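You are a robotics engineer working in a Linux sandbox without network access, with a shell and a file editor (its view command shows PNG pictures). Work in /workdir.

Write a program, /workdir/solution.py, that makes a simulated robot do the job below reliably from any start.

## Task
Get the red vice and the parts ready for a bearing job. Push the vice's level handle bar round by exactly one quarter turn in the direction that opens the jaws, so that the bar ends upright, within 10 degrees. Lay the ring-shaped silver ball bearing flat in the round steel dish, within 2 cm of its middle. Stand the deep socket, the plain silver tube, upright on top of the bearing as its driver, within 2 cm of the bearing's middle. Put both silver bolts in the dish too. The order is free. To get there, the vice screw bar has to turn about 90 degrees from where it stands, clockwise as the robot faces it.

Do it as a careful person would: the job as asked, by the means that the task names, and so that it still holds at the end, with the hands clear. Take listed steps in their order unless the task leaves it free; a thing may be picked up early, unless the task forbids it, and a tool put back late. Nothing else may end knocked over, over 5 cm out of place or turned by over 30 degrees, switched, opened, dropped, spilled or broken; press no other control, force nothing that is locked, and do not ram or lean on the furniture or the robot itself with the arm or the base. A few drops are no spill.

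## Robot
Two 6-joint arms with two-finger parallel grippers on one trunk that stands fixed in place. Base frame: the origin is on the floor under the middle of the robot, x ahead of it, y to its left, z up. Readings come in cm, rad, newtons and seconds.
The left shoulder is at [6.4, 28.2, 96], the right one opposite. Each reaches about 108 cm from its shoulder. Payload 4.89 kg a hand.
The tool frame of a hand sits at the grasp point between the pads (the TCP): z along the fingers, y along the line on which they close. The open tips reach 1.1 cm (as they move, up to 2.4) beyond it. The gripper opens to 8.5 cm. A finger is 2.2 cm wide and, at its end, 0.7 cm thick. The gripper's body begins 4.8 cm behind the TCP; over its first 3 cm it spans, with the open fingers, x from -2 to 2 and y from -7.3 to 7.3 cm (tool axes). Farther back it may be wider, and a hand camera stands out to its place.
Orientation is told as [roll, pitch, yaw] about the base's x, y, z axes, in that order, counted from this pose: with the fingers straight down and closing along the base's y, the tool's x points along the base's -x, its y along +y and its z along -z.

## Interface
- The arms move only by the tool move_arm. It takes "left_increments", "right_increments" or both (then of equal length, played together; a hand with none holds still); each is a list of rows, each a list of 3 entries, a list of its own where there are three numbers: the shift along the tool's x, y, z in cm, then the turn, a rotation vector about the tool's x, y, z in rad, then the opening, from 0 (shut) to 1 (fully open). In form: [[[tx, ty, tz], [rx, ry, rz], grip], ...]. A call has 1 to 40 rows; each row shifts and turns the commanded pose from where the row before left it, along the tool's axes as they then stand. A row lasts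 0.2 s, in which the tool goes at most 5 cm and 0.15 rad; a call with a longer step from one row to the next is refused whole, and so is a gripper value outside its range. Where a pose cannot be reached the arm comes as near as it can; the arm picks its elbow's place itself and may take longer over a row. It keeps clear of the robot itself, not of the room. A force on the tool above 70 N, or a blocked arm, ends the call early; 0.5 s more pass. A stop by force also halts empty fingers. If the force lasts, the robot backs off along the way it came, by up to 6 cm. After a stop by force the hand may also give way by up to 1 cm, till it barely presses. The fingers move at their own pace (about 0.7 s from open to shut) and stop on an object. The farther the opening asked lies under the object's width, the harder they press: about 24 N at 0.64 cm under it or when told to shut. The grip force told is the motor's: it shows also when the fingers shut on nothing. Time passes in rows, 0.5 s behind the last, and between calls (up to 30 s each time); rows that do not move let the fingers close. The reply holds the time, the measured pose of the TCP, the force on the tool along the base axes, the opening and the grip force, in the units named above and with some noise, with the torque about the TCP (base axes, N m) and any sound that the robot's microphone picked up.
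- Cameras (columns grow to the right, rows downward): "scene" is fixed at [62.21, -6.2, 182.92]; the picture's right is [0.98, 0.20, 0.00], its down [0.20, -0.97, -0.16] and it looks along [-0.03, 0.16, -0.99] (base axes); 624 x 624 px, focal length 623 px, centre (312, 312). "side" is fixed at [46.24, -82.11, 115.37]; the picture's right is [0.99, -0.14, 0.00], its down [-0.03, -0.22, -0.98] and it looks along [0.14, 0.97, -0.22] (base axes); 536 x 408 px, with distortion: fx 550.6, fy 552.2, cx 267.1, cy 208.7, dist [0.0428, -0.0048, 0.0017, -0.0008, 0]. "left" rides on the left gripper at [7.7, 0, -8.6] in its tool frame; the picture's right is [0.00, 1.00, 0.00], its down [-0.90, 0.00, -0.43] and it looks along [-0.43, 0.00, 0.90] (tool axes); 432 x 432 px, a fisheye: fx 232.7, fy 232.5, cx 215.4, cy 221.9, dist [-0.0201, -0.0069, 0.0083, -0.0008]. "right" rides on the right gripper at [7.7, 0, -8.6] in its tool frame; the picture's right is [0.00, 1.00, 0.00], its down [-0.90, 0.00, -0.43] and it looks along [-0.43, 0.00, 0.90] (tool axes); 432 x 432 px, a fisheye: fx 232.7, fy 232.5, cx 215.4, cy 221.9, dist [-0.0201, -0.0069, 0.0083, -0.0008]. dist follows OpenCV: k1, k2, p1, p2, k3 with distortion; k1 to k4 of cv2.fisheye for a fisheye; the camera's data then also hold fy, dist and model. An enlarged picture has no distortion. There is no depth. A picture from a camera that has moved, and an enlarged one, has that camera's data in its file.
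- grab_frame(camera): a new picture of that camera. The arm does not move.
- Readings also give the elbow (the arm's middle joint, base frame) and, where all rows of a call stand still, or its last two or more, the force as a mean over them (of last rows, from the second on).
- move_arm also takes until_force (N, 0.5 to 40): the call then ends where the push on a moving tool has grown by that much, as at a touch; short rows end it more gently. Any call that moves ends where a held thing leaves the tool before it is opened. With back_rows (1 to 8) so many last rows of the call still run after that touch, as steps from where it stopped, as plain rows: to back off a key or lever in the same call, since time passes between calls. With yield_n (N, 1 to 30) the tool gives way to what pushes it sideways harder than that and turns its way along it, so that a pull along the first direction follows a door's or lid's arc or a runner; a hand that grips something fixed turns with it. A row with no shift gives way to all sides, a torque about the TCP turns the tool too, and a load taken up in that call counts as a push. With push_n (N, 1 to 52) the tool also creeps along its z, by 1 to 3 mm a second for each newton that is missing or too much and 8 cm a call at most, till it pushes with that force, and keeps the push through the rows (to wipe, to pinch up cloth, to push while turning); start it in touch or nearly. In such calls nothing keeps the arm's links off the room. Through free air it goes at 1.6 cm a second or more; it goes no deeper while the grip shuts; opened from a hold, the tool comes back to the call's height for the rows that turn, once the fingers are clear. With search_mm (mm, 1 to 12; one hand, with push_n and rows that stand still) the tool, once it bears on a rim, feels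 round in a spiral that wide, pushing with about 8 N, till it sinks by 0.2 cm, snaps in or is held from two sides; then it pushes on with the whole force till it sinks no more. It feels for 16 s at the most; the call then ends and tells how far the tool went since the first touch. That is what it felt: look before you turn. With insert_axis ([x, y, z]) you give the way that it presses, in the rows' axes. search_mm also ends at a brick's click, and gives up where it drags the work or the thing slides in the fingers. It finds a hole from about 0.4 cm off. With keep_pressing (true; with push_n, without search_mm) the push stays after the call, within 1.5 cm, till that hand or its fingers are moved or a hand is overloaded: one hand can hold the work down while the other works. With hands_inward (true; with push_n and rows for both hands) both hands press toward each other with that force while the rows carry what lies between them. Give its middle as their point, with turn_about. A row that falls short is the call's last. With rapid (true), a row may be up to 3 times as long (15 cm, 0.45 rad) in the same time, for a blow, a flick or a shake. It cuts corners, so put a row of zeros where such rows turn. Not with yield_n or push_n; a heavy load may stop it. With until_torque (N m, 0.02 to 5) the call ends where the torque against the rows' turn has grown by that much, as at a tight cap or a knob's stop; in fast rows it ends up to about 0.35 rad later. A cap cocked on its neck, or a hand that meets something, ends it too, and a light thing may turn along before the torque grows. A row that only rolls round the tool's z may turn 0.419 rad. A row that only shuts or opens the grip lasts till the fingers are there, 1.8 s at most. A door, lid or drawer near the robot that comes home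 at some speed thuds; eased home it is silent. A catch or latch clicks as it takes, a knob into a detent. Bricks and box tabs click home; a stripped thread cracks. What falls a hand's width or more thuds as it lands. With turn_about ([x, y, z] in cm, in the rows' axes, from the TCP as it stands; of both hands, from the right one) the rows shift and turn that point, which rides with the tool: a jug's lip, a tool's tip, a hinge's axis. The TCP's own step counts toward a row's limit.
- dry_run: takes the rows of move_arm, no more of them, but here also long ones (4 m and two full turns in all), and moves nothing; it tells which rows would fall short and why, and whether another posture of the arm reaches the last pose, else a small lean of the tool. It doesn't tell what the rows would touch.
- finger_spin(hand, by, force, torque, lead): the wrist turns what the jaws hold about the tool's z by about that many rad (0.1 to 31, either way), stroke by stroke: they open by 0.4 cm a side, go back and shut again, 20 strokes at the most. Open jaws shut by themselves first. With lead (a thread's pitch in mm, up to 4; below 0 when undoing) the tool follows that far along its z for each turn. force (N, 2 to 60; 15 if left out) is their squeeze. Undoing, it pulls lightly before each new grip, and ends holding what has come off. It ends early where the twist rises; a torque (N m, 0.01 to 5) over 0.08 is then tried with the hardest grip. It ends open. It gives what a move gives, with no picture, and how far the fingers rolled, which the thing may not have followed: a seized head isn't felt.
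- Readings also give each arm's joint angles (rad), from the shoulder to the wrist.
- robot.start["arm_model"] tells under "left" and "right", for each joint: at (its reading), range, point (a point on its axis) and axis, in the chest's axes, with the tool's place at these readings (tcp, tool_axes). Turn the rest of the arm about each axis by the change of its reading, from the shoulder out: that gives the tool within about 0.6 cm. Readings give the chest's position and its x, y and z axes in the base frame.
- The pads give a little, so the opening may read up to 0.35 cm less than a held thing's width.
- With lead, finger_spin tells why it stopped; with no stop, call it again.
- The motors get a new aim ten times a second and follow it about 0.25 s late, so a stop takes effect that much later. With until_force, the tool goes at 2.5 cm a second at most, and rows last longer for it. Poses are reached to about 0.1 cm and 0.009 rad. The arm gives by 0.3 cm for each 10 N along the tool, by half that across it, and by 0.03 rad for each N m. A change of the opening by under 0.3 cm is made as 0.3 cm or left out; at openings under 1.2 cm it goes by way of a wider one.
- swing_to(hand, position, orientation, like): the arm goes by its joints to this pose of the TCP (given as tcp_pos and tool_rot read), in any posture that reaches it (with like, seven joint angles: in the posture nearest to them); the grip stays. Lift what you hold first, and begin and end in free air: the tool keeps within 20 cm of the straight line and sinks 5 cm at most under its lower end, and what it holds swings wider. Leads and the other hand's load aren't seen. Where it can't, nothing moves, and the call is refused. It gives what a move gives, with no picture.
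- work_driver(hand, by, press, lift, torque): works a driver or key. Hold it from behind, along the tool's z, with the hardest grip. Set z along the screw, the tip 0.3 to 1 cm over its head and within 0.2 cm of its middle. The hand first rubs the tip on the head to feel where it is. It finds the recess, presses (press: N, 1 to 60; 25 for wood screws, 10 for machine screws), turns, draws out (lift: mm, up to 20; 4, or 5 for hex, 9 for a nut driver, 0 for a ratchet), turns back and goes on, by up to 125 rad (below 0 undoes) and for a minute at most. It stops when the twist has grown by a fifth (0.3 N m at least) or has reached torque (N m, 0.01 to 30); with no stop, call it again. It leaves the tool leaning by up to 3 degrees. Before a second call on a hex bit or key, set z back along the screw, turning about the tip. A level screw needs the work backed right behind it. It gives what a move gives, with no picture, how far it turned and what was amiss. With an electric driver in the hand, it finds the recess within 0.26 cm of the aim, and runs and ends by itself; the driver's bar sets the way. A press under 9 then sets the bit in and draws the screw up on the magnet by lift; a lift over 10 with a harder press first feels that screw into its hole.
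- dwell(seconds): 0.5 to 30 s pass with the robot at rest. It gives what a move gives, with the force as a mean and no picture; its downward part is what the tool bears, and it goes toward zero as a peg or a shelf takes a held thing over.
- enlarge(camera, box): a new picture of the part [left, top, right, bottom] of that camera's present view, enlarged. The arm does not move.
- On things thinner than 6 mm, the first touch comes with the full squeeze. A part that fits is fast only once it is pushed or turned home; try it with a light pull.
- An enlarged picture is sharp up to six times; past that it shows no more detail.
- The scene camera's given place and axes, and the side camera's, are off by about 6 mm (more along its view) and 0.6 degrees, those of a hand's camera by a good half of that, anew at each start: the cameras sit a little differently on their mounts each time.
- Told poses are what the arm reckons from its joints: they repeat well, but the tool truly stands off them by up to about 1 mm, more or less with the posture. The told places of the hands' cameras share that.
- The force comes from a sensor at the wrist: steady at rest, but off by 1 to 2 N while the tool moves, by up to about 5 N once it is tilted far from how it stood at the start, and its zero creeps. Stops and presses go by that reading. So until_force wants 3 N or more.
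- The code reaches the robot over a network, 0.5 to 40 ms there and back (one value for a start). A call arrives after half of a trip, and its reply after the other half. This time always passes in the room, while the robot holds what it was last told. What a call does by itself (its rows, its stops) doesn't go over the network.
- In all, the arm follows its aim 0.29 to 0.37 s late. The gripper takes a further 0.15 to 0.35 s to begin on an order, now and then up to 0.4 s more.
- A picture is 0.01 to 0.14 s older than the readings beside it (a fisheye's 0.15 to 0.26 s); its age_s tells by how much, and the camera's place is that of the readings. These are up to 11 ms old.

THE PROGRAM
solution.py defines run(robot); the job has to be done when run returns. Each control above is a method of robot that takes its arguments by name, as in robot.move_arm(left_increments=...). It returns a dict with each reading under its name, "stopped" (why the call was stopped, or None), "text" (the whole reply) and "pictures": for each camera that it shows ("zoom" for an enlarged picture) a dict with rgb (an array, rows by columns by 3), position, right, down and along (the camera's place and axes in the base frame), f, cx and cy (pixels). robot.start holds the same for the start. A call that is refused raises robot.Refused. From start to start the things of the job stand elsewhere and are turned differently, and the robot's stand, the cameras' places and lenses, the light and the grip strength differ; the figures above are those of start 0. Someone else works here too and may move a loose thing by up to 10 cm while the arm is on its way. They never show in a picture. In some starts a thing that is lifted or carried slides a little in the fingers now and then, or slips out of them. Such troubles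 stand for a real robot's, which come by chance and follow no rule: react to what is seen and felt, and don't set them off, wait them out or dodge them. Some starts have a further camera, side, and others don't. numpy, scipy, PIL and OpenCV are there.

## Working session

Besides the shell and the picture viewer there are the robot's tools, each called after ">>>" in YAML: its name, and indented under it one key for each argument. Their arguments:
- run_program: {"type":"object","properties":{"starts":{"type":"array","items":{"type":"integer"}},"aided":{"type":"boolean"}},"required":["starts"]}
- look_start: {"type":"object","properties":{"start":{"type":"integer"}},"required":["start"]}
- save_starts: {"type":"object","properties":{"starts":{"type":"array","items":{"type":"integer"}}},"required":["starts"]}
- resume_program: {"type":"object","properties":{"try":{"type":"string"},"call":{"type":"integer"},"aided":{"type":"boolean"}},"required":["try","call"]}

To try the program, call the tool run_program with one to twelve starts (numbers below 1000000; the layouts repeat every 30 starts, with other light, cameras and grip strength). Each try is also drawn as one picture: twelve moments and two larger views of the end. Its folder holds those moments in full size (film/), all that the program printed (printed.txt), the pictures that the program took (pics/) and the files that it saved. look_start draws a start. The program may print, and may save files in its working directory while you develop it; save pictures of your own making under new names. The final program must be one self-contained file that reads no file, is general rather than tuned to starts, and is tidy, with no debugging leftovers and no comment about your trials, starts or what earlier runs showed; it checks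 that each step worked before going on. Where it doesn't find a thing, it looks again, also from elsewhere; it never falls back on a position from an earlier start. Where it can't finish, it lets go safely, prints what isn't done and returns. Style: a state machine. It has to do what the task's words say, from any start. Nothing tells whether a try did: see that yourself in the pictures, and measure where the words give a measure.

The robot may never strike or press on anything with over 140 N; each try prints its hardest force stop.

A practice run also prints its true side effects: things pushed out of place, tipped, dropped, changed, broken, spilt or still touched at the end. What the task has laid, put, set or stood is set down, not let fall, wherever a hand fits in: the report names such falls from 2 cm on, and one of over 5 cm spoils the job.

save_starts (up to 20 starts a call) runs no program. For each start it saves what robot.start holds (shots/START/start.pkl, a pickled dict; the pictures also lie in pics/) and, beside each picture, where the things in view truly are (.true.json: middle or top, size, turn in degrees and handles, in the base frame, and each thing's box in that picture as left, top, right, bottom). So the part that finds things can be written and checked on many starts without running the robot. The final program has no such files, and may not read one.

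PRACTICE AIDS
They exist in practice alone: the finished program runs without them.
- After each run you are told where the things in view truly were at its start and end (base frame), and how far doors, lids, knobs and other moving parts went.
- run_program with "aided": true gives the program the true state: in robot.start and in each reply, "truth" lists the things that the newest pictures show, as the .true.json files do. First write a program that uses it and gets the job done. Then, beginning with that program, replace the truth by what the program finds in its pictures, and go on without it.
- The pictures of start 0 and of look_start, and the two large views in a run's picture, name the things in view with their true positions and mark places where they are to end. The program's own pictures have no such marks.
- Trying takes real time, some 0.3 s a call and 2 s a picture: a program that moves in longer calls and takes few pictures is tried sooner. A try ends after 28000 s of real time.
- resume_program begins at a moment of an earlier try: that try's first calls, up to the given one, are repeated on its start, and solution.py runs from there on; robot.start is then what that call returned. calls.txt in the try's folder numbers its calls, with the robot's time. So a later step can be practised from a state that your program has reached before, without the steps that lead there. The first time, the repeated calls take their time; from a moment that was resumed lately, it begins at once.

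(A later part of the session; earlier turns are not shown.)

```bash
cd /workdir; cat src/40_plan.py
```

```text
# ---------------------------------------------------------------------------------------------
# Planning grasps, set-downs and the ways between them

TIP_GAP = 0.2  # left under the fingertips where they take a low part
SOCKET_GRIP_HEIGHT = 3.2  # of the fingertips above the foot of a standing socket
RELEASE_PLAY = 0.8  # by how much the fingers open to let go
HOVER = 7.0  # the hand looks from this far above a grasp or a set-down


def crowding(clearance):
    """The cost of a small clearance."""
    return np.where(clearance > 0.05, 1 / np.clip(clearance, 0.05, 2.0) - 0.5, np.inf)


@dataclass(eq=False)
class Hold:
    """A part in the fingers."""
    part: Part  # in the tool frame
    roll: float  # of the tool when the part is to be set down
    pitch: float

    @classmethod
    def taken(cls, part, pose, stand_up=False):
        axes = axes_of(pose)
        held = replace(part, centre=(part.centre - pose[:3]) @ axes, axis=part.axis @ axes)
        return cls(held, pose[3], pose[4] - stand_up * np.sign(pose[4]) * np.pi / 2)

    def part_at(self, pose):
        axes = axes_of(pose)
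        return replace(self.part, centre=pose[:3] + axes @ self.part.centre, axis=axes @ self.part.axis)

    def poses(self, places, yaws, rolls=None):
        """The poses that rest the part on these places, or the fingertips if they would get there first."""
        poses = np.zeros((len(yaws), 6))
        poses[:, 3], poses[:, 4], poses[:, 5] = self.roll if rolls is None else rolls, self.pitch, yaws
        axes = axes_of(poses)
        poses[:, :3] = places + self.part_at(poses[0]).rest_height * UP - axes @ self.part.centre
        width = self.part.width
        tips = poses[:, 2] + axes[:, 2, 2] * tip_reach(width) - tip_drop(axes, width + RELEASE_PLAY)
        poses[:, 2] += np.maximum(places[:, 2] - tips, 0)
        return poses

    def yaw_for(self, heading):
        """The yaw of the tool at which a lying part has this heading."""
        return heading - heading_of(self.part_at(np.array([0, 0, 0, self.roll, self.pitch, 0])).axis)


@dataclass(eq=False)
class Move:
    """One part taken by one arm to the dish, or to a free place on the bench."""
    arm: Arm
    part: Part
    grasp: np.ndarray
    opening: float
    hold: Hold
    to_dish: bool
    place: np.ndarray
    cost: float


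class Planner:
    def __init__(self, world, arms):
        self.world, self.arms = world, arms
        self.failures = []  # poses at which a grasp or a set-down went wrong

    def dish_arm(self):
        return min(self.arms, key=lambda arm: apart(arm.base, self.world.dish))

    def costs(self, arm, poses, opening, load=None, ignore=()):
        """The cost of working at each pose, coming straight down from above it."""
        cost = np.full(len(poses), np.inf)
        above = arm.posture(poses, 0.5)[0] & arm.posture(poses + [0, 0, HOVER, 0, 0, 0], 0.5)[0]
        if above.any():
            cost[above] = crowding(arm.clearance(self.world, poses[above], opening, load, ignore))
        for failure in self.failures:
            cost += 6 * ((apart(poses, failure) < 1.5) & (abs(wrapped(poses[:, 3:] - failure[3:])).max(1) < 0.2))
        return cost + 0.05 * wrapped(poses[:, 5] - heading_of(poses[:, :3] - arm.base)) ** 2

    def grasps(self, arm, part, stand_up):
        """Ways to take a part, as (cost, pose, opening), the cheapest for each lean of the tool."""
        pitches = np.radians([-45, -40, -35, 45, 50, 55] if stand_up else np.arange(-35, 31, 5))
        if part.lying:
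            roll, pitch, yaw, along = combinations(np.radians([0] if stand_up else [-12, -8, -4, 0, 4, 8, 12]), pitches,
                                                   heading_of(part.axis) + np.array([0, np.pi]), [0, -0.7, -1.4])
        else:
            roll, pitch, yaw, along = combinations([0], pitches, np.arange(24) * np.pi / 12, [0])
        effort = 8 * pitch ** 2 * (not stand_up) + 60 * roll ** 2 + abs(along)
        poses = np.c_[np.zeros((len(yaw), 3)), roll, pitch, yaw]
        axes = axes_of(poses)
        tool = axes[:, :, 2]
        if stand_up:
            points = part.centre - 0.9 * level(heading_of(tool))
        else:
            points = part.centre + np.outer(along, part.axis)
        foot = part.centre[2] - part.rest_height
        best = {}
        for play, risk in ((1.7, 0), (0.9, 1.5)):
            opening = part.width + play
            if part.kind == "socket" and not part.lying:
                points[:, 2] = foot + SOCKET_GRIP_HEIGHT + 1.3
                tips = foot + SOCKET_GRIP_HEIGHT
            else:
                tips = foot + TIP_GAP + tip_drop(axes, opening)
            poses[:, :3] = points + tool * ((tips - points[:, 2]) / tool[:, 2] - tip_reach(part.width))[:, None]
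            poses = arm.unwound(poses)
            costs = self.costs(arm, poses, opening, ignore=[part]) + effort + risk
            for cost, pose in zip(costs, poses.copy()):
                lean = (pose[3], pose[4], part.lying and level(pose[5]) @ part.axis > 0)
                if cost < best.get(lean, [np.inf])[0]:
                    best[lean] = (cost, pose, opening)
        return sorted(best.values(), key=lambda grasp: grasp[0])

    def bolt_places(self, hold):
        """Beside the middle of the dish and across the arm, which leaves the bearing and its fingers room."""
        dish = self.world.dish + DISH_FLOOR_HEIGHT * UP
        lane = heading_of(dish - self.dish_arm().base) + np.pi / 2
        skew, flip, out, along, roll, lift = combinations(
            [-0.25, 0, 0.25], [0, np.pi], [-4.0, -3.6, -3.3, -3.0, -2.8, 2.8, 3.0, 3.3, 3.6, 4.0], [-0.8, 0, 0.8],
            np.radians([-24, -18, -12, -6, 0, 6, 12, 18, 24]), [0, 0.6])
        places = dish + level(lane + skew + np.pi / 2) * out[:, None] + level(lane + skew) * along[:, None]
        poses = hold.poses(places, hold.yaw_for(lane + skew + flip), roll)
        poses[:, 2] += lift
        room = abs(out) - SHANK_RADIUS - BEARING_RADIUS
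        return poses, 0.6 * crowding(room) + 4 * abs(skew) + 6 * (roll - hold.roll) ** 2 + 8 * lift

    def bearing_places(self, hold):
        """In the middle of the dish, or a little off it if that gives the fingers room."""
        yaw, off, towards = combinations(np.arange(24) * np.pi / 12, [0, 0.4, 0.8], np.arange(8) * np.pi / 4)
        keep = (off > 0) | (towards == 0)
        places = self.world.dish + DISH_FLOOR_HEIGHT * UP + level(towards[keep]) * off[keep, None]
        return hold.poses(places, yaw[keep]), 3 * off[keep]

    def socket_places(self, hold):
        yaws = np.arange(24) * np.pi / 12
        top = self.world.first("bearing").centre + BEARING_HEIGHT / 2 * UP
        return hold.poses(np.tile(top, (len(yaws), 1)), yaws), 0

    def free_places(self, arms, count, near, ignore=()):
        """Open places on the bench that these arms reach with ease, and their costs, the cheapest first."""
        world = self.world
        low, high = world.outline.min(0), world.outline.max(0)
        places = combinations(np.arange(low[0], high[0], 2), np.arange(low[1], high[1], 2), [world.bench]).T
        inside = np.array([world.inside_edge(place) for place in places])
        room = np.minimum(world.distance(places + UP, ignore), inside)
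        if world.dish is not None:
            room = np.minimum(room, apart(places, world.dish) - DISH_RADIUS)
        costs = 0.8 * np.maximum(9 - room, 0) + 0.03 * apart(places, near)
        for arm in arms:
            costs += 0.4 * np.maximum(apart(places, arm.base) - 86, 0) + np.maximum(-18 - arm.side * places[:, 1], 0)
        order = [i for i in np.argsort(costs) if room[i] > 4][:count]
        return places[order], costs[order]

    def bench_places(self, arm, hold, near, ignore):
        """Where the arm nearest to the dish can take the part on, a lying one pointing along that arm."""
        places, costs = self.free_places({arm, self.dish_arm()}, 25, near, ignore)
        if not len(places):
            return np.zeros((0, 6)), 0
        index, turn = combinations(range(len(places)), np.arange(12) * np.pi / 6)
        places, costs = places[index.astype(int)], costs[index.astype(int)]
        yaws = turn
        if hold.part_at(np.array([0, 0, 0, hold.roll, hold.pitch, 0])).lying:
            yaws = hold.yaw_for(heading_of(places - self.dish_arm().base) + turn)
            costs = costs + 2 * np.sin(turn) ** 2
        return hold.poses(places, yaws), costs

    def set_down(self, arm, hold, to_dish, near, ignore=()):
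        """The cheapest pose in which to set the held part down, and its cost."""
        ignore = list(ignore)
        if not to_dish:
            poses, effort = self.bench_places(arm, hold, near, ignore)
        elif hold.part.kind == "socket":
            poses, effort = self.socket_places(hold)
            ignore += self.world.of_kind("bearing")
        else:
            poses, effort = self.bolt_places(hold) if hold.part.kind == "bolt" else self.bearing_places(hold)
        if not len(poses):
            return None, np.inf
        poses = arm.unwound(poses)
        costs = self.costs(arm, poses, hold.part.width + RELEASE_PLAY, hold.part.surface(), ignore) + effort
        costs += 0.1 * abs(poses[:, 5] - near[5])
        return poses[np.argmin(costs)], costs.min()

    def best_move(self, arm, part, to_dish, stand_up=False, limit=np.inf):
        """The cheapest move of this kind, if it costs less than the limit."""
        best = None
        for cost, grasp, opening in self.grasps(arm, part, stand_up)[:30]:
            if cost + 0.5 >= limit:
                break
            hold = Hold.taken(part, grasp, stand_up)
            place, more = self.set_down(arm, hold, to_dish, grasp, [part])
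            if cost + more < limit:
                limit = cost + more
                best = Move(arm, part, grasp, opening, hold, to_dish, place, limit)
        return best

    def plan(self, part, to_dish):
        """The best next move for a part: to the dish if it may and can go there, else onto the bench."""
        options = [(arm, False, False, 30) for arm in self.arms if not to_dish or arm is not self.dish_arm()]
        if part.kind == "socket" and part.lying:
            options = [(arm, False, stand_up, 0 if stand_up else 30) for stand_up in (True, False) for arm in self.arms]
        elif to_dish:
            options = ([(arm, True, False, 0) for arm in sorted(self.arms, key=lambda a: a is not self.dish_arm())]
                       + [(arm, False, False, 25 if arm is self.dish_arm() else 4) for arm in self.arms])
        best, limit = None, np.inf
        for arm, direct, stand_up, extra in options:
            move = self.best_move(arm, part, direct, stand_up, limit - extra)
            if move:
                best, limit = move, move.cost + extra
        return best

    def route(self, arm, goal, opening, load=None):
        """Poses from where the arm is to the goal, each raised no more than keeps it clear of things.
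        A load stays over the bench. None if there is no safe way."""
        margin, step = (4.0, 3.5) if load is None else (1.3, 2.0)
        best, least = None, np.inf
        for detour in np.r_[np.zeros((1, 3)), 12 * level(np.arange(4) * np.pi / 2)]:
            via, cost = moved((arm.pose + goal) / 2, detour), 0.25 * np.linalg.norm(detour)
            if cost >= least or (detour.any() and load is not None and self.world.inside_edge(via) < 5):
                continue
            way = arm.path([via, goal], step)
            heights, gaps = way[:, 2].copy(), arm.clearance(self.world, way, opening, load)
            low = np.flatnonzero(gaps < margin)
            for _ in range(45):
                higher = arm.clearance(self.world, way[low] + [0, 0, 0.7, 0, 0, 0], opening, load)
                low, higher = low[np.isfinite(higher)], higher[np.isfinite(higher)]
                way[low, 2], gaps[low] = way[low, 2] + 0.7, higher
                low = low[higher < margin]
                if not len(low):
                    break
            way[:, 2] = np.maximum(way[:, 2], ndimage.maximum_filter1d(np.where(way[:, 2] > heights, way[:, 2], 0), 3))
            worst = gaps[1:-1].min()
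            cost += (way[:, 2] - heights).max() + 10 * max(margin - worst, 0)
            if worst > 0.3 and cost < least:
                best, least = [*way, goal], cost
        return best
```

```bash
cd /workdir; cat src/50_eyes.py
```

```text
# ---------------------------------------------------------------------------------------------
# Finding things in pictures

def direction_field(image, bright_only):
    """The direction in which the picture's lines run, its angle doubled so that opposite directions are
    alike: a vector of length 1 on a clear line, and 0 where there is none."""
    xx, yy, xy = (cv2.Sobel(image, -1, *order).reshape(*image.shape[:2], -1) for order in ((2, 0), (0, 2), (1, 1)))
    bend = np.minimum(xx + yy, 0) if bright_only else xx + yy
    direction = cv2.GaussianBlur(np.stack([(yy - xx) * bend, -2 * xy * bend], -1).sum(2), (0, 0), 1.3)
    strength = cv2.GaussianBlur((xx * xx + yy * yy + 2 * xy * xy).sum(2), (0, 0), 1.3)
    return direction / (strength[..., None] + 0.1)


def search(view, guesses, half, count=1, fine=False, plane=np.eye(3)):
    """The best matches of a thing's features with the picture, within half (cm) of where the guesses put it.
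    The guesses differ in how the thing is turned. It is moved along the first two axes of the plane."""
    features = [guess.features(view.position) for guess in guesses]
    centre, normal = guesses[0].centre, plane[2]
    origin = centre + normal * np.median((features[0][0][0][:, :3] - centre) @ normal)
    scale = 2 * int(np.clip(0.6 * view.sharpness(origin), 3, 10))
    cells = scale if fine else scale // 2

    def thrown(points):
        return (view.on_plane(points, origin, normal) - origin) @ plane[:2].T

    def kernel(group):
        places = thrown(group[:, :3])
        x, y = (thrown(group[:, :3] + 0.01 * group[:, 3:]) - places).T
        lengths = np.hypot(x, y) + 1e-9
        weights = np.zeros((2 * size + 1, 2 * size + 1, 2), np.float32)
        index = np.clip(np.round(places[:, ::-1] * cells).astype(int) + size, 0, 2 * size)
        np.add.at(weights, tuple(index.T), (np.array([x * x - y * y, 2 * x * y]) / lengths / lengths.sum()).T)
        return weights

    reach = max(abs(thrown(group[:, :3])).max() for edges, _ in features for group in edges)
    size, half = int(min(reach, 15) * cells) + 1, int(np.ceil(half * cells))
    grid = grid_round(origin, (size + half) / cells, scale, plane)
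    image = np.log(view.colours(grid, scale) + 15)
    fields = [direction_field(image, False), direction_field(10 * cv2.GaussianBlur(image[..., 2], (0, 0), scale / 4), True)]
    fields = [field * view.shows(grid)[..., None] for field in fields]
    if not fine:
        fields = [cv2.pyrDown(field) for field in fields]
    scores = []
    for kinds in features:
        matches = [cv2.matchTemplate(field, kernel(group), cv2.TM_CCORR) for field, groups in zip(fields, kinds) for group in groups]
        scores.append(np.maximum(matches, 0).prod(0) ** (1 / len(matches)))
    best, turn = np.max(scores, 0), np.argmax(scores, 0)
    peaks = np.argwhere(best == ndimage.maximum_filter(best, 2 * cells + 1))
    peaks = peaks[np.argsort(-best[tuple(peaks.T)])[:count]]
    return [replace(guesses[turn[row, column]], score=best[row, column],
                    centre=centre + np.array([column - half, row - half]) @ plane[:2] / cells) for row, column in peaks]


def find_parts(view, guess, half, count=1, strictness=1.0):
    """Parts like the guess, turned any way, that the view shows within half (cm) of it; the best first."""
    def turned(part, angles):
        return [replace(part, axis=level(heading_of(part.axis) + angle)) for angle in np.radians(angles)] if part.lying else [part]

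    least = strictness * (0.28 if guess.kind == "bolt" else 0.35 if guess.covered or guess.lying else 0.5)
    rough = search(view, turned(guess, np.arange(0, 360 if guess.kind == "bolt" else 180, 10)), half, count)
    found = [search(view, turned(part, [-6, -3, 0, 3, 6]), 0.6, fine=True)[0] for part in rough if part.score > least / 2]
    return sorted((part for part in found if part.score > least), key=lambda part: -part.score)


def colour_masks(view, marks):
    """Where a view shows wood, red paint and green paint, judged against its colour at marks on the bench."""
    image = np.log(cv2.GaussianBlur(view.rgb.astype(np.float32), (0, 0), 1) + 4)
    tint = image[..., :2] - image[..., 1:]
    columns, rows = np.round(view.pixels(marks[view.shows(marks)])).astype(int).T
    tint -= np.median(tint[rows, columns], 0)
    wood = ndimage.binary_opening(np.linalg.norm(tint / [0.13, 0.17], axis=-1) < 1, np.ones((3, 3)))
    green = ndimage.binary_fill_holes(ndimage.binary_dilation(ndimage.binary_opening(tint[..., 0] < -0.36), iterations=2))
    return {"wood": wood, "red": tint[..., 0] > 0.5, "green": green}


class Overview:
    """Wide views of the bench from several places, the scene camera's first, sorted by colour."""

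    def __init__(self, views, marks):
        self.views = [view for view in views if view.shows(marks).sum() > 20]
        self.masks = [colour_masks(view, marks) for view in self.views]
        self.corner = marks.min(0) + [-3, 1, 0]
        self.cells = self.corner + np.moveaxis(np.indices((65, 105, 30)), 0, -1)

    def votes(self, points, colour):
        """For each view: 1 where it shows that colour at a point, -1 where another, 0 where nothing."""
        return np.array([2 * view.shows(points, masks[colour]) - 1 * view.shows(points)
                         for view, masks in zip(self.views, self.masks)])

    def red_middle(self):
        """The middle of the largest red thing on the bench."""
        layer = self.cells[:, :, 5]
        votes = self.votes(layer, "red")
        labels, count = ndimage.label(((votes > 0).sum(0) >= 2) & (votes.sum(0) > 0))
        return layer[labels == 1 + np.bincount(labels.ravel())[1:].argmax()].mean(0) if count else None

    def clutter(self, world):
        """Broad things that hide the wood, other than the vice and the dish, and the tall green grinder."""
        wood = self.votes(self.cells[:, :, 1], "wood")
        low = (wood[0] <= 0) & ((wood > 0).sum(0) < 2) & (world.vice.distance(self.cells[:, :, 1]) > 2)
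        low &= apart(self.cells[:, :, 1], world.dish) > DISH_RADIUS + 2
        low = ndimage.binary_opening(low, np.ones((5, 5)))
        green = self.votes(self.cells, "green")
        tall = ndimage.binary_opening(((green > 0).sum(0) >= 2) & (green >= 0).all(0), np.ones((2, 2, 2)))
        solid = tall | (low[..., None] & (self.cells[..., 2] - world.bench < CLUTTER_HEIGHT))
        solid = np.maximum.accumulate(solid[..., ::-1], 2)[..., ::-1]
        return Clutter(self.corner, ndimage.distance_transform_edt(~solid) - 0.5)


class Eyes:
    """The cameras, and the search for the things of the job."""
    TILE = 8.5  # half the side of a square of the bench that one enlarged picture covers

    def __init__(self, robot, arms, world):
        self.robot, self.arms, self.world = robot, {arm.name: arm for arm in arms}, world
        self.fixes = dict.fromkeys(Calibration.CAMERAS, np.zeros(6))
        self.blind = {"scene": None} | {name: self.gripper_mask(name) for name in self.arms}
        self.mistakes = []  # parts that a closer look did not bear out

    def start_pose(self, name):
        return np.r_[self.robot.start[name + "_tcp_pos"], self.robot.start[name + "_tool_rot"]]

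    def gripper_mask(self, name):
        """The pixels of a hand's camera that its open gripper covers."""
        view, pose, shape = View(self.robot.start["pictures"][name]), self.start_pose(name), gripper_shape(FULL_OPENING)
        mask = np.zeros(view.usable.shape, np.uint8)
        for point, radius in zip(pose[:3] + shape[:, :3] @ axes_of(pose).T, shape[:, 3]):
            if view.shows(point):
                cv2.circle(mask, np.round(view.pixels(point)).astype(int).tolist(), int((radius + 0.6) * view.sharpness(point)), 1, -1)
        return mask > 0

    def view_of(self, camera, picture):
        """The view in one of the camera's whole pictures."""
        return View(picture, self.fixes[camera], self.blind[camera])

    def grab(self, camera):
        return self.robot.grab_frame(camera=camera)["pictures"][camera]

    def outlook(self, camera):
        """The camera's place and axes as they are now, without a new picture."""
        picture = dict(self.robot.start["pictures"][camera])
        if camera in self.arms:
            then, now = self.start_pose(camera), self.arms[camera].pose
            turn = axes_of(now) @ axes_of(then).T
            picture["position"] = now[:3] + turn @ (picture["position"] - then[:3])
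            picture |= {axis: turn @ picture[axis] for axis in ("right", "down", "along")}
        return self.view_of(camera, picture)

    def zoom(self, camera, centre, radius, normal=UP):
        """An enlarged view of a disc, or None if the camera doesn't see it."""
        view = self.outlook(camera)
        pixels = view.pixels(ring(centre, normal, radius)[:, :3])
        pixels = np.clip(pixels[pixels[:, 0] > -1e4], 0, view.usable.shape[::-1]).astype(int)
        if not len(pixels) or np.ptp(pixels, axis=0).min() < 20:
            return None
        box = [*pixels.min(0).tolist(), *pixels.max(0).tolist()]
        return View(self.robot.enlarge(camera=camera, box=box)["pictures"]["zoom"], self.fixes[camera])

    def faces(self, camera, point):
        """Whether the camera looks down on a point steeply enough to make out things there."""
        view = self.outlook(camera)
        return unit(view.position - point)[2] > 0.65 and view.shows(grid_round(point, 5, 0.4)).mean() > 0.3

    def vice_near(self, camera, red):
        """The vice, by its level bar on the robot's side of its red body."""
        guess = np.r_[red[:2] - [10, 0], self.world.bench + BAR_HEIGHT]
        view = self.zoom(camera, guess, 14)
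        if view is None:
            return None
        vice = search(view, [Vice(guess, heading) for heading in np.radians(np.arange(-30, 31, 3))], 6)[0]
        vice = search(view, [replace(vice, heading=vice.heading + turn) for turn in np.radians(np.arange(-2, 3))], 0.5, fine=True)[0]
        return vice if vice.score > 0.3 else None

    def bar_seen(self, camera):
        """The vice with its bar at the angle that a camera in front of it shows, or None."""
        vice = self.world.vice
        plane = np.array([level(vice.heading + np.pi / 2), UP, level(vice.heading)])
        view = self.zoom(camera, vice.centre, 9.5, plane[2])
        if view is None:
            return None
        vice = search(view, [replace(vice, angle=angle) for angle in np.radians(np.arange(-30, 150, 4))], 1.5, plane=plane)[0]
        vice = search(view, [replace(vice, angle=vice.angle + turn) for turn in np.radians(np.arange(-3, 4))], 0.5, 1, True, plane)[0]
        return vice if vice.score > 0.25 else None

    def dish_near(self, view, place, half, least):
        if view is None:
            return None
        dish = search(view, [Dish(np.r_[place[:2], self.world.bench])], half)[0]
        dish = search(view, [dish], 0.6, fine=True)[0]
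        return dish.centre if dish.score > least else None

    def dish_candidates(self, camera):
        """Places worth a closer look for the dish: where it was last, then rings in a whole picture."""
        if self.world.dish is not None:
            yield self.world.dish
        view = self.view_of(camera, self.grab(camera))
        low, high = self.world.outline.min(0), self.world.outline.max(0)
        guess = Dish(np.r_[(low + high) / 2, self.world.bench], rim_only=True)
        yield from (dish.centre for dish in search(view, [guess], (high - low).max() / 2, 5))

    def find_dish(self, camera):
        for place in self.dish_candidates(camera):
            dish = self.dish_near(self.zoom(camera, place + 2 * UP, 10.5), place, 2, 0.4)
            if dish is not None:
                return dish
        return None

    def tiles(self):
        """The middles of squares that cover the bench."""
        low, high = self.world.outline.min(0) - 2, np.minimum(self.world.outline.max(0) + 2, [108, np.inf])
        counts = np.ceil((high - low) / (2 * self.TILE)).astype(int)
        spans = [np.linspace(a + self.TILE, b - self.TILE, count) for a, b, count in zip(low, high, counts)]
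        return list(combinations(*spans, [self.world.bench]).T)

    def find_missing(self, camera, hints):
        """Add missing parts to the world: from the dish, from the hinted places and from all over the bench."""
        world = self.world
        looks = [(world.ground(world.dish), DISH_FLOOR_RADIUS - 0.5)]
        looks += [(world.ground(hint), 5) for hint in hints if not world.in_dish(hint)]
        looks += [(tile, self.TILE + 0.5) for tile in self.tiles()]
        for place, half in looks:
            if world.missing() and self.faces(camera, place):
                view = self.zoom(camera, place + UP, 1.3 * half + 3)
                if view is not None:
                    self.collect(view, place, half)

    def collect(self, view, place, half):
        """Add the missing parts that rest at the height of a place and within half (cm) of it."""
        world, in_dish = self.world, place[2] > self.world.bench
        for kind, axis in (("bearing", UP), ("socket", UP), ("bolt", level(0)), ("socket", level(0))):
            if kind not in world.missing():
                continue
            for part in find_parts(view, Part.resting(kind, place, axis), half, 3):
                if kind in world.missing() and world.in_dish(part.centre) == in_dish and self.believable(part, view):
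                    world.parts.append(self.on_bearing(part, view) if in_dish and kind == "socket" and not part.lying else part)

    def believable(self, part, view):
        """Whether a match is on the bench, and not another thing's edges."""
        world = self.world
        if world.inside_edge(part.centre) < -8 or any(thing and thing.distance(part.centre[None]) < 0 for thing in (world.vice, world.clutter)):
            return False
        if any(other.kind == part.kind and apart(other.centre, part.centre) < 1 for other in self.mistakes):
            return False
        if part.kind == "socket" and not part.lying:
            top = part.centre + SOCKET_LENGTH / 2 * UP
            return all(apart(view.on_plane(top, other.centre + BEARING_HEIGHT / 2 * UP), other.centre) > 0.8
                       for other in world.of_kind("bearing"))
        for other in world.parts:
            if other.lying and part.lying and abs(other.axis @ part.axis) > 0.9 and other.distance(part.centre) < 0.2:
                return False
        return all(apart(other.centre, part.centre) > 1 for other in world.parts)

    def on_bearing(self, socket, view):
        """A socket seen standing in the dish, put on top of the bearing if that is under it."""
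        world, top = self.world, socket.centre + SOCKET_LENGTH / 2 * UP
        raised = replace(socket, centre=view.on_plane(top, top + BEARING_HEIGHT * UP) - SOCKET_LENGTH / 2 * UP)
        if "bearing" in world.missing():
            world.parts += find_parts(view, replace(Part.resting("bearing", world.ground(raised.centre)), covered=True), 1.8)
        bearing = world.first("bearing")
        return raised if bearing and apart(bearing.centre, raised.centre) < BEARING_RADIUS + 0.3 else socket
```

```bash
cd /workdir; cat src/60_job.py; cat dev/trace.py; cat dev/lib.py dev/mont.py
```

```text
# ---------------------------------------------------------------------------------------------
# The job

WORK_AREA = np.array([85.0, 2.0, 80.0]), (30, 42)  # where the cameras look for a bench: middle, half sides
LOOKOUTS = [[66, 26, 114, 0, -0.4, 0], [78, 14, 112, 0, -0.2, -1.4], [76, 12, 112, 0, -0.5, 1.4]]  # of the left hand
CARRY_HEIGHT = 3.6  # of a held part above where it is taken or set down
BAR_LEVER, BAR_PITCH = 6.0, np.radians(-65)  # the shut fingers push this far from the hub, leaning so
MOST_MOVES = 30


class Job:
    """The state machine. Each state is a method that returns the next state, or None at the end."""

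    def __init__(self, robot):
        self.robot, self.world = robot, World()
        link = Link(robot)
        self.arms = [Arm(link, "left"), Arm(link, "right")]
        self.eyes, self.planner = Eyes(robot, self.arms, self.world), Planner(self.world, self.arms)
        self.calibration, self.shots, self.marks = None, [], None
        self.bench_felt = self.bar_upright = self.holding = False
        self.move, self.tries = None, Counter()

    def run(self):
        state = self.calibrate
        while state:
            try:
                state = state()
            except self.robot.Refused as refusal:
                print("The robot refused a call:", refusal)
                state = self.finish if self.may_try("refused", 1) else None

    def may_try(self, step, times):
        self.tries[step] += 1
        return self.tries[step] <= times

    # Moving about

    def go(self, arm, goal, load=None):
        """Take the hand to a pose by a clear way. Returns why it didn't get there, or None."""
        way = self.planner.route(arm, goal, round(arm.width, 1), load)
        return "no way" if way is None else arm.move(*way, step=4.0 if load is None else 2.5)

    def park(self):
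        """Take both hands up and out of the scene camera's way."""
        for arm in self.arms:
            if np.allclose(arm.pose, arm.park, atol=0.5):
                continue
            if self.world.clutter is None or self.go(arm, arm.park):
                raised = arm.pose
                raised[2] = max(raised[2], arm.park[2])
                arm.move(raised)
                arm.move(arm.park)

    def viewpoints(self):
        """The names of cameras that stand ready to look at the bench: the scene's, then each hand's at its lookouts."""
        self.park()
        yield "scene"
        for arm in self.arms:
            arm.open_to(FULL_OPENING)
            for pose in LOOKOUTS:
                if not arm.move(np.multiply(pose, [1, arm.side, 1, 1, 1, arm.side])):
                    yield arm.name
            self.park()

    # States: getting to know the bench

    def calibrate(self):
        """Look at the bench with every camera and bring the cameras into agreement."""
        self.shots = [(camera, self.eyes.grab(camera)) for camera in self.viewpoints()]
        centre, half = WORK_AREA
        zooms = [self.eyes.zoom("scene", centre + [x, y, 0], 15) for x in (-14, 10) for y in (-24, 0, 24)]
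        shots = self.shots[1:] + [("scene", view.picture) for view in zooms if view]
        self.calibration = Calibration(shots, centre, half)
        if self.calibration.pairs and self.adopt_calibration(None):
            return self.find_vice
        return self.calibrate if self.may_try("calibrate", 2) else self.finish

    def adopt_calibration(self, height):
        self.marks = self.calibration.solve(height)
        if len(self.marks) < 200:
            return False
        self.eyes.fixes = {camera: self.calibration.fix(camera) for camera in Calibration.CAMERAS}
        self.world.bench = self.calibration.height
        self.world.outline = cv2.convexHull(self.marks[:, :2].astype(np.float32))[:, 0]
        return True

    def find_vice(self):
        """Find the vice and the dish, and map whatever else stands on the bench."""
        world = self.world
        overview = Overview([self.eyes.view_of(*shot) for shot in self.shots], self.marks)
        red = overview.red_middle()
        world.vice = None if red is None else self.first_found(lambda camera: self.eyes.vice_near(camera, red))
        world.dish = self.first_found(self.eyes.find_dish)
        if world.vice is None or world.dish is None:
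            return self.calibrate if self.may_try("calibrate", 2) else self.finish
        if world.clutter is None:
            world.clutter = overview.clutter(world)
        return self.turn_bar if self.bench_felt else self.survey

    def first_found(self, look):
        return next((found for found in map(look, self.viewpoints()) if found is not None), None)

    def feel_bench(self):
        """Touch a free place of the bench lightly: that tells its height better than the pictures do."""
        arm = self.planner.dish_arm()
        places, _ = self.planner.free_places([arm], 12, arm.park)
        poses = np.c_[places + tip_reach(0) * UP, np.zeros((len(places), 2)), heading_of(places - arm.base)]
        costs = self.planner.costs(arm, poses, 0)
        if not np.isfinite(costs).any() or not self.may_try("feel", 3):
            return self.finish
        pose = poses[np.argmin(costs + 0.1 * np.arange(len(poses)))]
        arm.open_to(0)
        touched = not self.go(arm, moved(pose, HOVER * UP)) and self.lower(arm, pose, 1.5, 1.5)
        height = arm.pose[2] - tip_reach(0)
        arm.move(moved(arm.pose, HOVER * UP))
        if not touched or abs(height - self.world.bench) > 1.5 or not self.adopt_calibration(height):
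            self.planner.failures.append(pose)
            return self.survey
        self.bench_felt = True
        return self.find_vice

    def lower(self, arm, pose, above, below):
        """Go down, slowly from a little above the pose to a little below it. Returns whether the tool met something."""
        stopped = (arm.move(moved(pose, above * UP), step=0.5, touch=5)
                   or arm.move(moved(pose, -below * UP), step=0.1, touch=4))
        return stopped is not None and "force" in stopped

    # States: the vice

    def bar_pose(self, angle, push, back=0.0, off=0.0):
        """The shut fingers against the bar's right or lower half, to push it clockwise (1) or back (-1)."""
        vice = self.world.vice
        pose = np.array([0, 0, 0, 0, BAR_PITCH, vice.heading])
        point = vice.bar_point(angle, -BAR_LEVER, push * (BAR_RADIUS + 1.2 + off))
        return moved(pose, point + axes_of(pose)[:, 2] * (1.4 - tip_reach(0) - back))

    def turn_bar(self):
        """Look at the bar from the front, and push it round by what it lacks of upright."""
        arm, vice = self.arms[0], self.world.vice
        shift = 2 * (self.tries["bar"] % 3 - 1) * level(vice.heading + np.pi / 2) * (self.tries["bar"] > 1)
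        lookout = np.r_[vice.centre - 10 * level(vice.heading) + 9 * UP + shift, 0, -0.9, vice.heading]
        if np.linalg.norm(arm.pose[:3] - lookout[:3]) > 25:
            self.park()
            self.go(arm, moved(lookout, 10 * UP))
        arm.move(lookout)
        arm.open_to(FULL_OPENING)
        seen = self.eyes.bar_seen(arm.name)
        self.bar_upright = seen is not None and abs(seen.angle - np.pi / 2) < np.radians(4.5)
        if self.bar_upright or not self.may_try("bar", 5):
            arm.move(moved(lookout, 10 * UP))
            return self.survey
        if seen is not None:
            start, end, push = seen.angle, np.pi / 2, np.sign(np.pi / 2 - seen.angle)
            arm.open_to(0)
            if not (arm.move(self.bar_pose(start, push, 4, 2)) or arm.move(self.bar_pose(start, push, 0, 1.5), step=0.5, touch=10)):
                arm.move(*[self.bar_pose(angle, push) for angle in np.linspace(start, end, 13)], step=0.5, touch=35)
                reached = np.clip(self.finger_angle(arm, push), min(start, end), max(start, end))
                arm.move(self.bar_pose(reached, push, 0, 1.5), step=1)
            arm.move(moved(arm.pose, -4 * axes_of(arm.pose)[:, 2]), step=2)
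        return self.turn_bar

    def finger_angle(self, arm, push):
        """The angle of the bar that the fingers would touch where they are."""
        angles = np.radians(np.arange(-30, 150))
        return min(angles, key=lambda angle: np.linalg.norm(self.bar_pose(angle, push)[:3] - arm.pose[:3]))

    # States: the parts

    def survey(self):
        """Find the dish and every part afresh, with more cameras as long as something is missing."""
        world = self.world
        hints, world.parts, dish = [part.centre for part in world.parts], list(world.parts), None
        self.park()
        world.parts = []
        for camera in self.viewpoints():
            dish = self.eyes.find_dish(camera) if dish is None else dish
            if dish is not None:
                world.dish = dish
                self.eyes.find_missing(camera, hints)
                if not world.missing():
                    break
        if dish is None:
            return self.survey if self.may_try("dish", 1) else self.finish
        return self.choose if self.bench_felt else self.feel_bench

    def bearing_laid(self):
        world, bearing = self.world, self.world.first("bearing")
        return (bearing is not None and apart(bearing.centre, world.dish) < 1.5
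                and all(bolt.distance(bearing.centre) > BEARING_RADIUS - 0.5 for bolt in world.of_kind("bolt")))

    def socket_stood(self):
        socket = self.world.first("socket")
        return (self.bearing_laid() and socket is not None and not socket.lying
                and apart(socket.centre, self.world.first("bearing").centre) < 1.3)

    def chores(self):
        """What to move next, as (part, whether into the dish), in the order in which to try it."""
        world, laid = self.world, self.bearing_laid()
        middle, socket = world.ground(world.dish) + BEARING_HEIGHT / 2 * UP, world.first("socket")
        bolts = [bolt for bolt in world.of_kind("bolt")
                 if not world.in_dish(bolt.centre) or (not laid and bolt.distance(middle) < BEARING_RADIUS + 0.1)]
        waiting = bolts + world.of_kind("bearing") * (not laid)
        if socket and not self.socket_stood() and laid and not waiting:
            waiting = [socket]
        chores = [(part, True) for part in waiting]
        if socket and socket not in waiting and waiting and world.in_dish(socket.centre) and not self.socket_stood():
            chores.insert(0, (socket, False))
        neighbours = [other for other in world.parts
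                      if any(other is not part and apart(other.centre, part.centre) < 12 for part in waiting)
                      or (waiting and world.in_dish(other.centre))]
        return chores + [(other, False) for other in neighbours]

    def choose(self):
        chores = self.chores()
        if chores and self.may_try("move", MOST_MOVES):
            self.move = next(filter(None, (self.planner.plan(*chore) for chore in chores)), None)
            if self.move:
                return self.approach
        return self.finish

    def approach(self):
        """Bring the open fingers above the part and correct the grasp by a close look."""
        move, arm, part = self.move, self.move.arm, self.move.part
        if any(not np.allclose(other.pose, other.park, atol=0.5) for other in self.arms if other is not arm):
            self.park()
        arm.open_to(move.opening)
        if self.go(arm, moved(move.grasp, HOVER * UP)):
            self.planner.failures.append(move.grasp)
            return self.survey
        view = self.eyes.zoom(arm.name, part.centre, 6.5)
        seen = next(iter(find_parts(view, part, 2, strictness=0.6)), None)
        if seen is None:
            self.planner.failures.append(move.grasp)
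            if not self.may_try(("unseen", part.kind, *np.round(part.centre[:2] / 3)), 2):
                self.eyes.mistakes.append(part)
            return self.survey
        self.world.parts[self.world.parts.index(part)] = seen
        turn = wrapped(2 * (heading_of(seen.axis) - heading_of(part.axis))) / 2 if part.lying else 0.0
        if apart(seen.centre, part.centre) > 1.0 or abs(turn) > 0.2:
            return self.choose
        move.part = seen
        move.grasp = np.r_[seen.centre + Rotation.from_euler("z", turn).apply(move.grasp[:3] - part.centre),
                           move.grasp[3:] + [0, 0, turn]]
        move.hold = replace(move.hold, part=Hold.taken(seen, move.grasp).part)
        return self.grasp

    def grasp(self):
        """Go down round the part, shut the fingers and lift it."""
        move, arm = self.move, self.move.arm
        arm.move(moved(move.grasp, HOVER * UP))
        arm.move(move.grasp, step=0.5, touch=6)
        if arm.pose[2] < move.grasp[2] + 0.35:
            arm.open_to(0)
            if abs(arm.width - move.part.width) < 0.4:
                self.world.parts.remove(move.part)
                self.holding = True
                arm.move(moved(move.grasp, CARRY_HEIGHT * UP), step=1)
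                return self.carry
            arm.open_to(move.opening)
        self.planner.failures.append(move.grasp)
        arm.move(moved(arm.pose, HOVER * UP), step=1.5)
        return self.survey

    def still_held(self):
        self.holding = self.holding and self.move.arm.width > self.move.part.width - 0.45
        return self.holding

    def carry(self):
        """Carry the part low to above its place."""
        move = self.move
        stopped = self.still_held() and self.go(move.arm, moved(move.place, CARRY_HEIGHT * UP), move.hold.part.surface())
        if stopped:
            self.robot.dwell(seconds=1.0)
            move.arm.open_to(0)
        if not self.still_held():
            return self.recover
        if stopped:
            self.planner.failures.append(move.place)
            return self.replan
        return self.aim if move.to_dish else self.set_down

    def aim(self):
        """From above the dish, look where it and the bearing are now, and correct the set-down."""
        move, world = self.move, self.world
        view = self.eyes.zoom(move.arm.name, world.dish + 2 * UP, 9)
        dish = self.eyes.dish_near(view, world.dish, 1.5, 0.18)
        if dish is None:
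            dish = self.eyes.dish_near(self.eyes.zoom(move.arm.name, world.dish + 2 * UP, 18), world.dish, 11, 0.25)
        if dish is None:
            move.to_dish = False
            return self.replan
        shift = dish - world.dish
        for part in world.parts:
            if world.in_dish(part.centre):
                part.centre = part.centre + shift
        world.dish = dish
        if np.linalg.norm(shift) > 1.5:
            return self.replan
        if move.part.kind == "socket":
            bearing = world.first("bearing")
            seen = next(iter(find_parts(view, bearing, 1.0, strictness=0.6)), bearing)
            shift = shift + seen.centre - bearing.centre
            bearing.centre = seen.centre
        move.place = moved(move.place, shift)
        return self.set_down

    def replan(self):
        """Find another place for the held part, on the bench if there is none in the dish."""
        move = self.move
        if not self.may_try("replan", 8):
            return self.finish
        for move.to_dish in [True, False][not move.to_dish:]:
            move.place, cost = self.planner.set_down(move.arm, move.hold, move.to_dish, move.arm.pose)
            if np.isfinite(cost):
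                return self.carry
        return self.finish

    def set_down(self):
        """Lower the part till it touches, and let go if it does so at the right height."""
        move, arm = self.move, self.move.arm
        arm.move(np.r_[move.place[:2], arm.pose[2], move.place[3:]])
        touched = self.lower(arm, move.place, 1.2, 0.9)
        if not touched:
            arm.open_to(0)
        if not self.still_held():
            return self.recover
        if not touched or arm.pose[2] > move.place[2] + 1.6:
            self.planner.failures.append(move.place)
            arm.move(moved(move.place, CARRY_HEIGHT * UP), step=1)
            move.to_dish = False
            return self.replan
        self.release()
        return self.survey

    def release(self):
        move, arm = self.move, self.move.arm
        self.world.parts.append(move.hold.part_at(arm.pose))
        arm.open_to(move.part.width + RELEASE_PLAY)
        self.holding = False
        arm.move(moved(arm.pose, HOVER * UP), step=1)

    def recover(self):
        """The part has slipped out: get clear of it, and look for it under the hand first."""
        arm = self.move.arm
        self.world.parts.append(self.move.hold.part_at(arm.pose))
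        arm.move(moved(arm.pose, HOVER * UP), step=1.5)
        return self.survey

    def finish(self):
        """Put down whatever is still held, clear the hands and tell what isn't done."""
        world = self.world
        if self.holding:
            self.move.arm.move(moved(self.move.arm.pose, -30 * UP), step=0.3, touch=4)
            self.release()
        self.park()
        known = world.dish is not None
        checks = {"the vice's bar upright": self.bar_upright,
                  "both bolts in the dish": sum(world.in_dish(bolt.centre) for bolt in world.of_kind("bolt")) == 2,
                  "the bearing in the middle of the dish": known and self.bearing_laid(),
                  "the socket upright on the bearing": known and self.socket_stood()}
        undone = [name for name, done in checks.items() if not done]
        print("Not done: " + "; ".join(undone) + "." if undone else "The job is done.")
        return None


def run(robot):
    Job(robot).run()


# ---- development tracing ----
import pickle, time, traceback
_LOG=open('log.txt','w'); _PICS=[]; _T0=time.process_time(); _STATE=['']
def _p(*a): _LOG.write(' '.join(map(str,a))+'\n'); _LOG.flush()
def _r(x): return np.round(np.array(x,float),2).tolist()
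def _d(p):
    if p is None: return 'None'
    if isinstance(p,Part): return '%s%s h%d s%.2f'%(p.kind+'~'*int(p.lying and p.kind=='socket'),_r(p.centre),np.degrees(heading_of(p.axis)),p.score)
    if isinstance(p,Vice): return 'vice%s h%.1f a%.1f s%.2f'%(_r(p.centre),np.degrees(p.heading),np.degrees(p.angle),p.score)
    if isinstance(p,Dish): return 'dish%s s%.2f'%(_r(p.centre),p.score)
    return str(p)
def _truth(tr): return ' '.join('%s%s y%d t%d'%(t['name'][-6:],t['centre'],t['yaw'],t['tilt']) for t in tr or [] if t['name'] in('bolt','deep socket','ball bearing race','steel parts dish'))
class _Robot:
    def __init__(s,r): s.r=r; s.start=r.start; s.Refused=r.Refused; s.job=None; s.truth=None
    def __getattr__(s,name):
        def call(**kw):
            out=getattr(s.r,name)(**kw)
            if name in('grab_frame','enlarge'):
                s.truth=out.get('truth')
                _PICS.append(dict(name=_STATE[0]+'_'+kw['camera'],cam=kw['camera'],pic=list(out['pictures'].values())[0],truth=s.truth,fix=s.job.eyes.fixes[kw['camera']],read={k:v for k,v in s.job.arms[0].link.reading.items() if k not in('pictures','truth','text','arm_model')}))
            if name=='move_arm' and 'out of reach' in out['text']: _p('    REACH',[l for l in out['text'].split('\n') if 'out of reach' in l][0][:200])
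            return out
        return call
_move=Arm.move
def _mv(self,*goals,**kw):
    st=_move(self,*goals,**kw)
    if st: _p('    stop',self.name,st.replace('the force on the tool changed by as much as was asked','TOUCH')[:70],'err',_r(self.pose-goals[-1])[:3],'w',self.width,'F',_r(self.force))
    return st
Arm.move=_mv
_search=search
def search(view,guesses,half,count=1,fine=False,plane=np.eye(3)):
    f=_search(view,guesses,half,count,fine,plane)
    if fine or f[0].score>.15 and not isinstance(f[0],Part): _p('      pic%d'%(len(_PICS)-1),'fine' if fine else 'rough',_d(f[0]))
    return f
def _wrap(name):
    f=getattr(Job,name)
    def g(self):
        _STATE[0]=name; nxt=f(self); w=self.world; x=''
        if name=='calibrate' or name=='feel_bench': x='bench %.2f marks %d'%(w.bench,len(self.marks))
        if name=='find_vice': x=_d(w.vice)+' dish %s'%_r(w.dish)
        if name=='survey': x='dish%s '%_r(w.dish[:2])+' '.join(map(_d,w.parts))
        if name in('choose','replan') and self.move: m=self.move; x='%s %s %s %s open %.1f -> %s cost %.1f'%(m.arm.name,_d(m.part),'DISH' if m.to_dish else 'bench',_r(m.grasp),m.opening,_r(m.place) if m.place is not None else None,m.cost)
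        if name in('approach','aim'): x=_d(self.move.part)+' | truth '+_truth(self.robot.truth)
        if name=='grasp': x='w %.2f'%self.move.arm.width
        _p('%s>%s'%(name,getattr(nxt,'__name__',None)),'[%d cpu %d]'%(self.arms[0].link.reading['time_s'],time.process_time()-_T0),x)
        return nxt
    g.__name__=name; setattr(Job,name,g)
#INJECT
for _n in 'calibrate find_vice feel_bench turn_bar survey choose approach grasp carry aim replan set_down recover finish'.split(): _wrap(_n)
def run(robot):
    r=_Robot(robot); j=r.job=Job(r)
    try: j.run()
    finally:
        pickle.dump(_PICS,open('pics.pkl','wb')); w=j.world
        pickle.dump(dict(marks=j.marks,shots=j.shots,fixes=j.eyes.fixes,bench=w.bench,clutter=w.clutter and (w.clutter.corner,w.clutter.distances.astype(np.float32))),open('world.pkl','wb'))
import sys,glob,pickle,time,json,os
sys.path.insert(0,'dev')
from mont import mont
def load(*mods):
    g={}
    for m in mods:
        f=glob.glob(f'src/{m}_*.py')[0]; exec(compile(open(f).read(),f,'exec'),g)
    return g
import numpy as np
KIND={'bolt':'bolt','deep socket':'socket','ball bearing race':'bearing','steel parts dish':'dish'}
def logs(pat,g):
    for d in sorted(sum([glob.glob('runs/'+p) for p in pat.split(',')],[])):
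        if not os.path.exists(d+'/fix.pkl'): continue
        fix=pickle.load(open(d+'/fix.pkl','rb')); L=pickle.load(open(d+'/log.pkl','rb'))
        for i,l in enumerate(L):
            p=np.array(l['pic']['position']); r=l['read']
            if r is None: continue
            cam='scene' if p[2]>150 else min(('left','right'),key=lambda h:np.linalg.norm(p-r[h+'_tcp_pos']))
            if cam!='scene' and np.linalg.norm(p-r[cam+'_tcp_pos'])>13: cam='side'
            l['cam']=cam; l['i']=i; l['run']=d[5:]
            if cam!='side': l['view']=g['View'](l['pic'],fix[cam])
            l['things']=[dict(t,kind=KIND[t['name']]) for t in l['truth'] or [] if t['name'] in KIND]
        yield d[5:],[l for l in L if 'view' in l],fix
import sys,pickle,numpy as np
from PIL import Image
def mont(ims,out,cols=3,size=None):
    ims=[Image.fromarray(i) if isinstance(i,np.ndarray) else (Image.open(i).convert('RGB') if isinstance(i,str) else i) for i in ims]
    if size: ims=[i.resize((int(i.width*size/max(i.size)),int(i.height*size/max(i.size))),Image.LANCZOS) for i in ims]
    w=max(i.width for i in ims);h=max(i.height for i in ims)
    M=Image.new('RGB',(w*min(cols,len(ims)),h*((len(ims)+cols-1)//cols)))
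    for k,i in enumerate(ims): M.paste(i,((k%cols)*w,(k//cols)*h))
    M.save(out)
```

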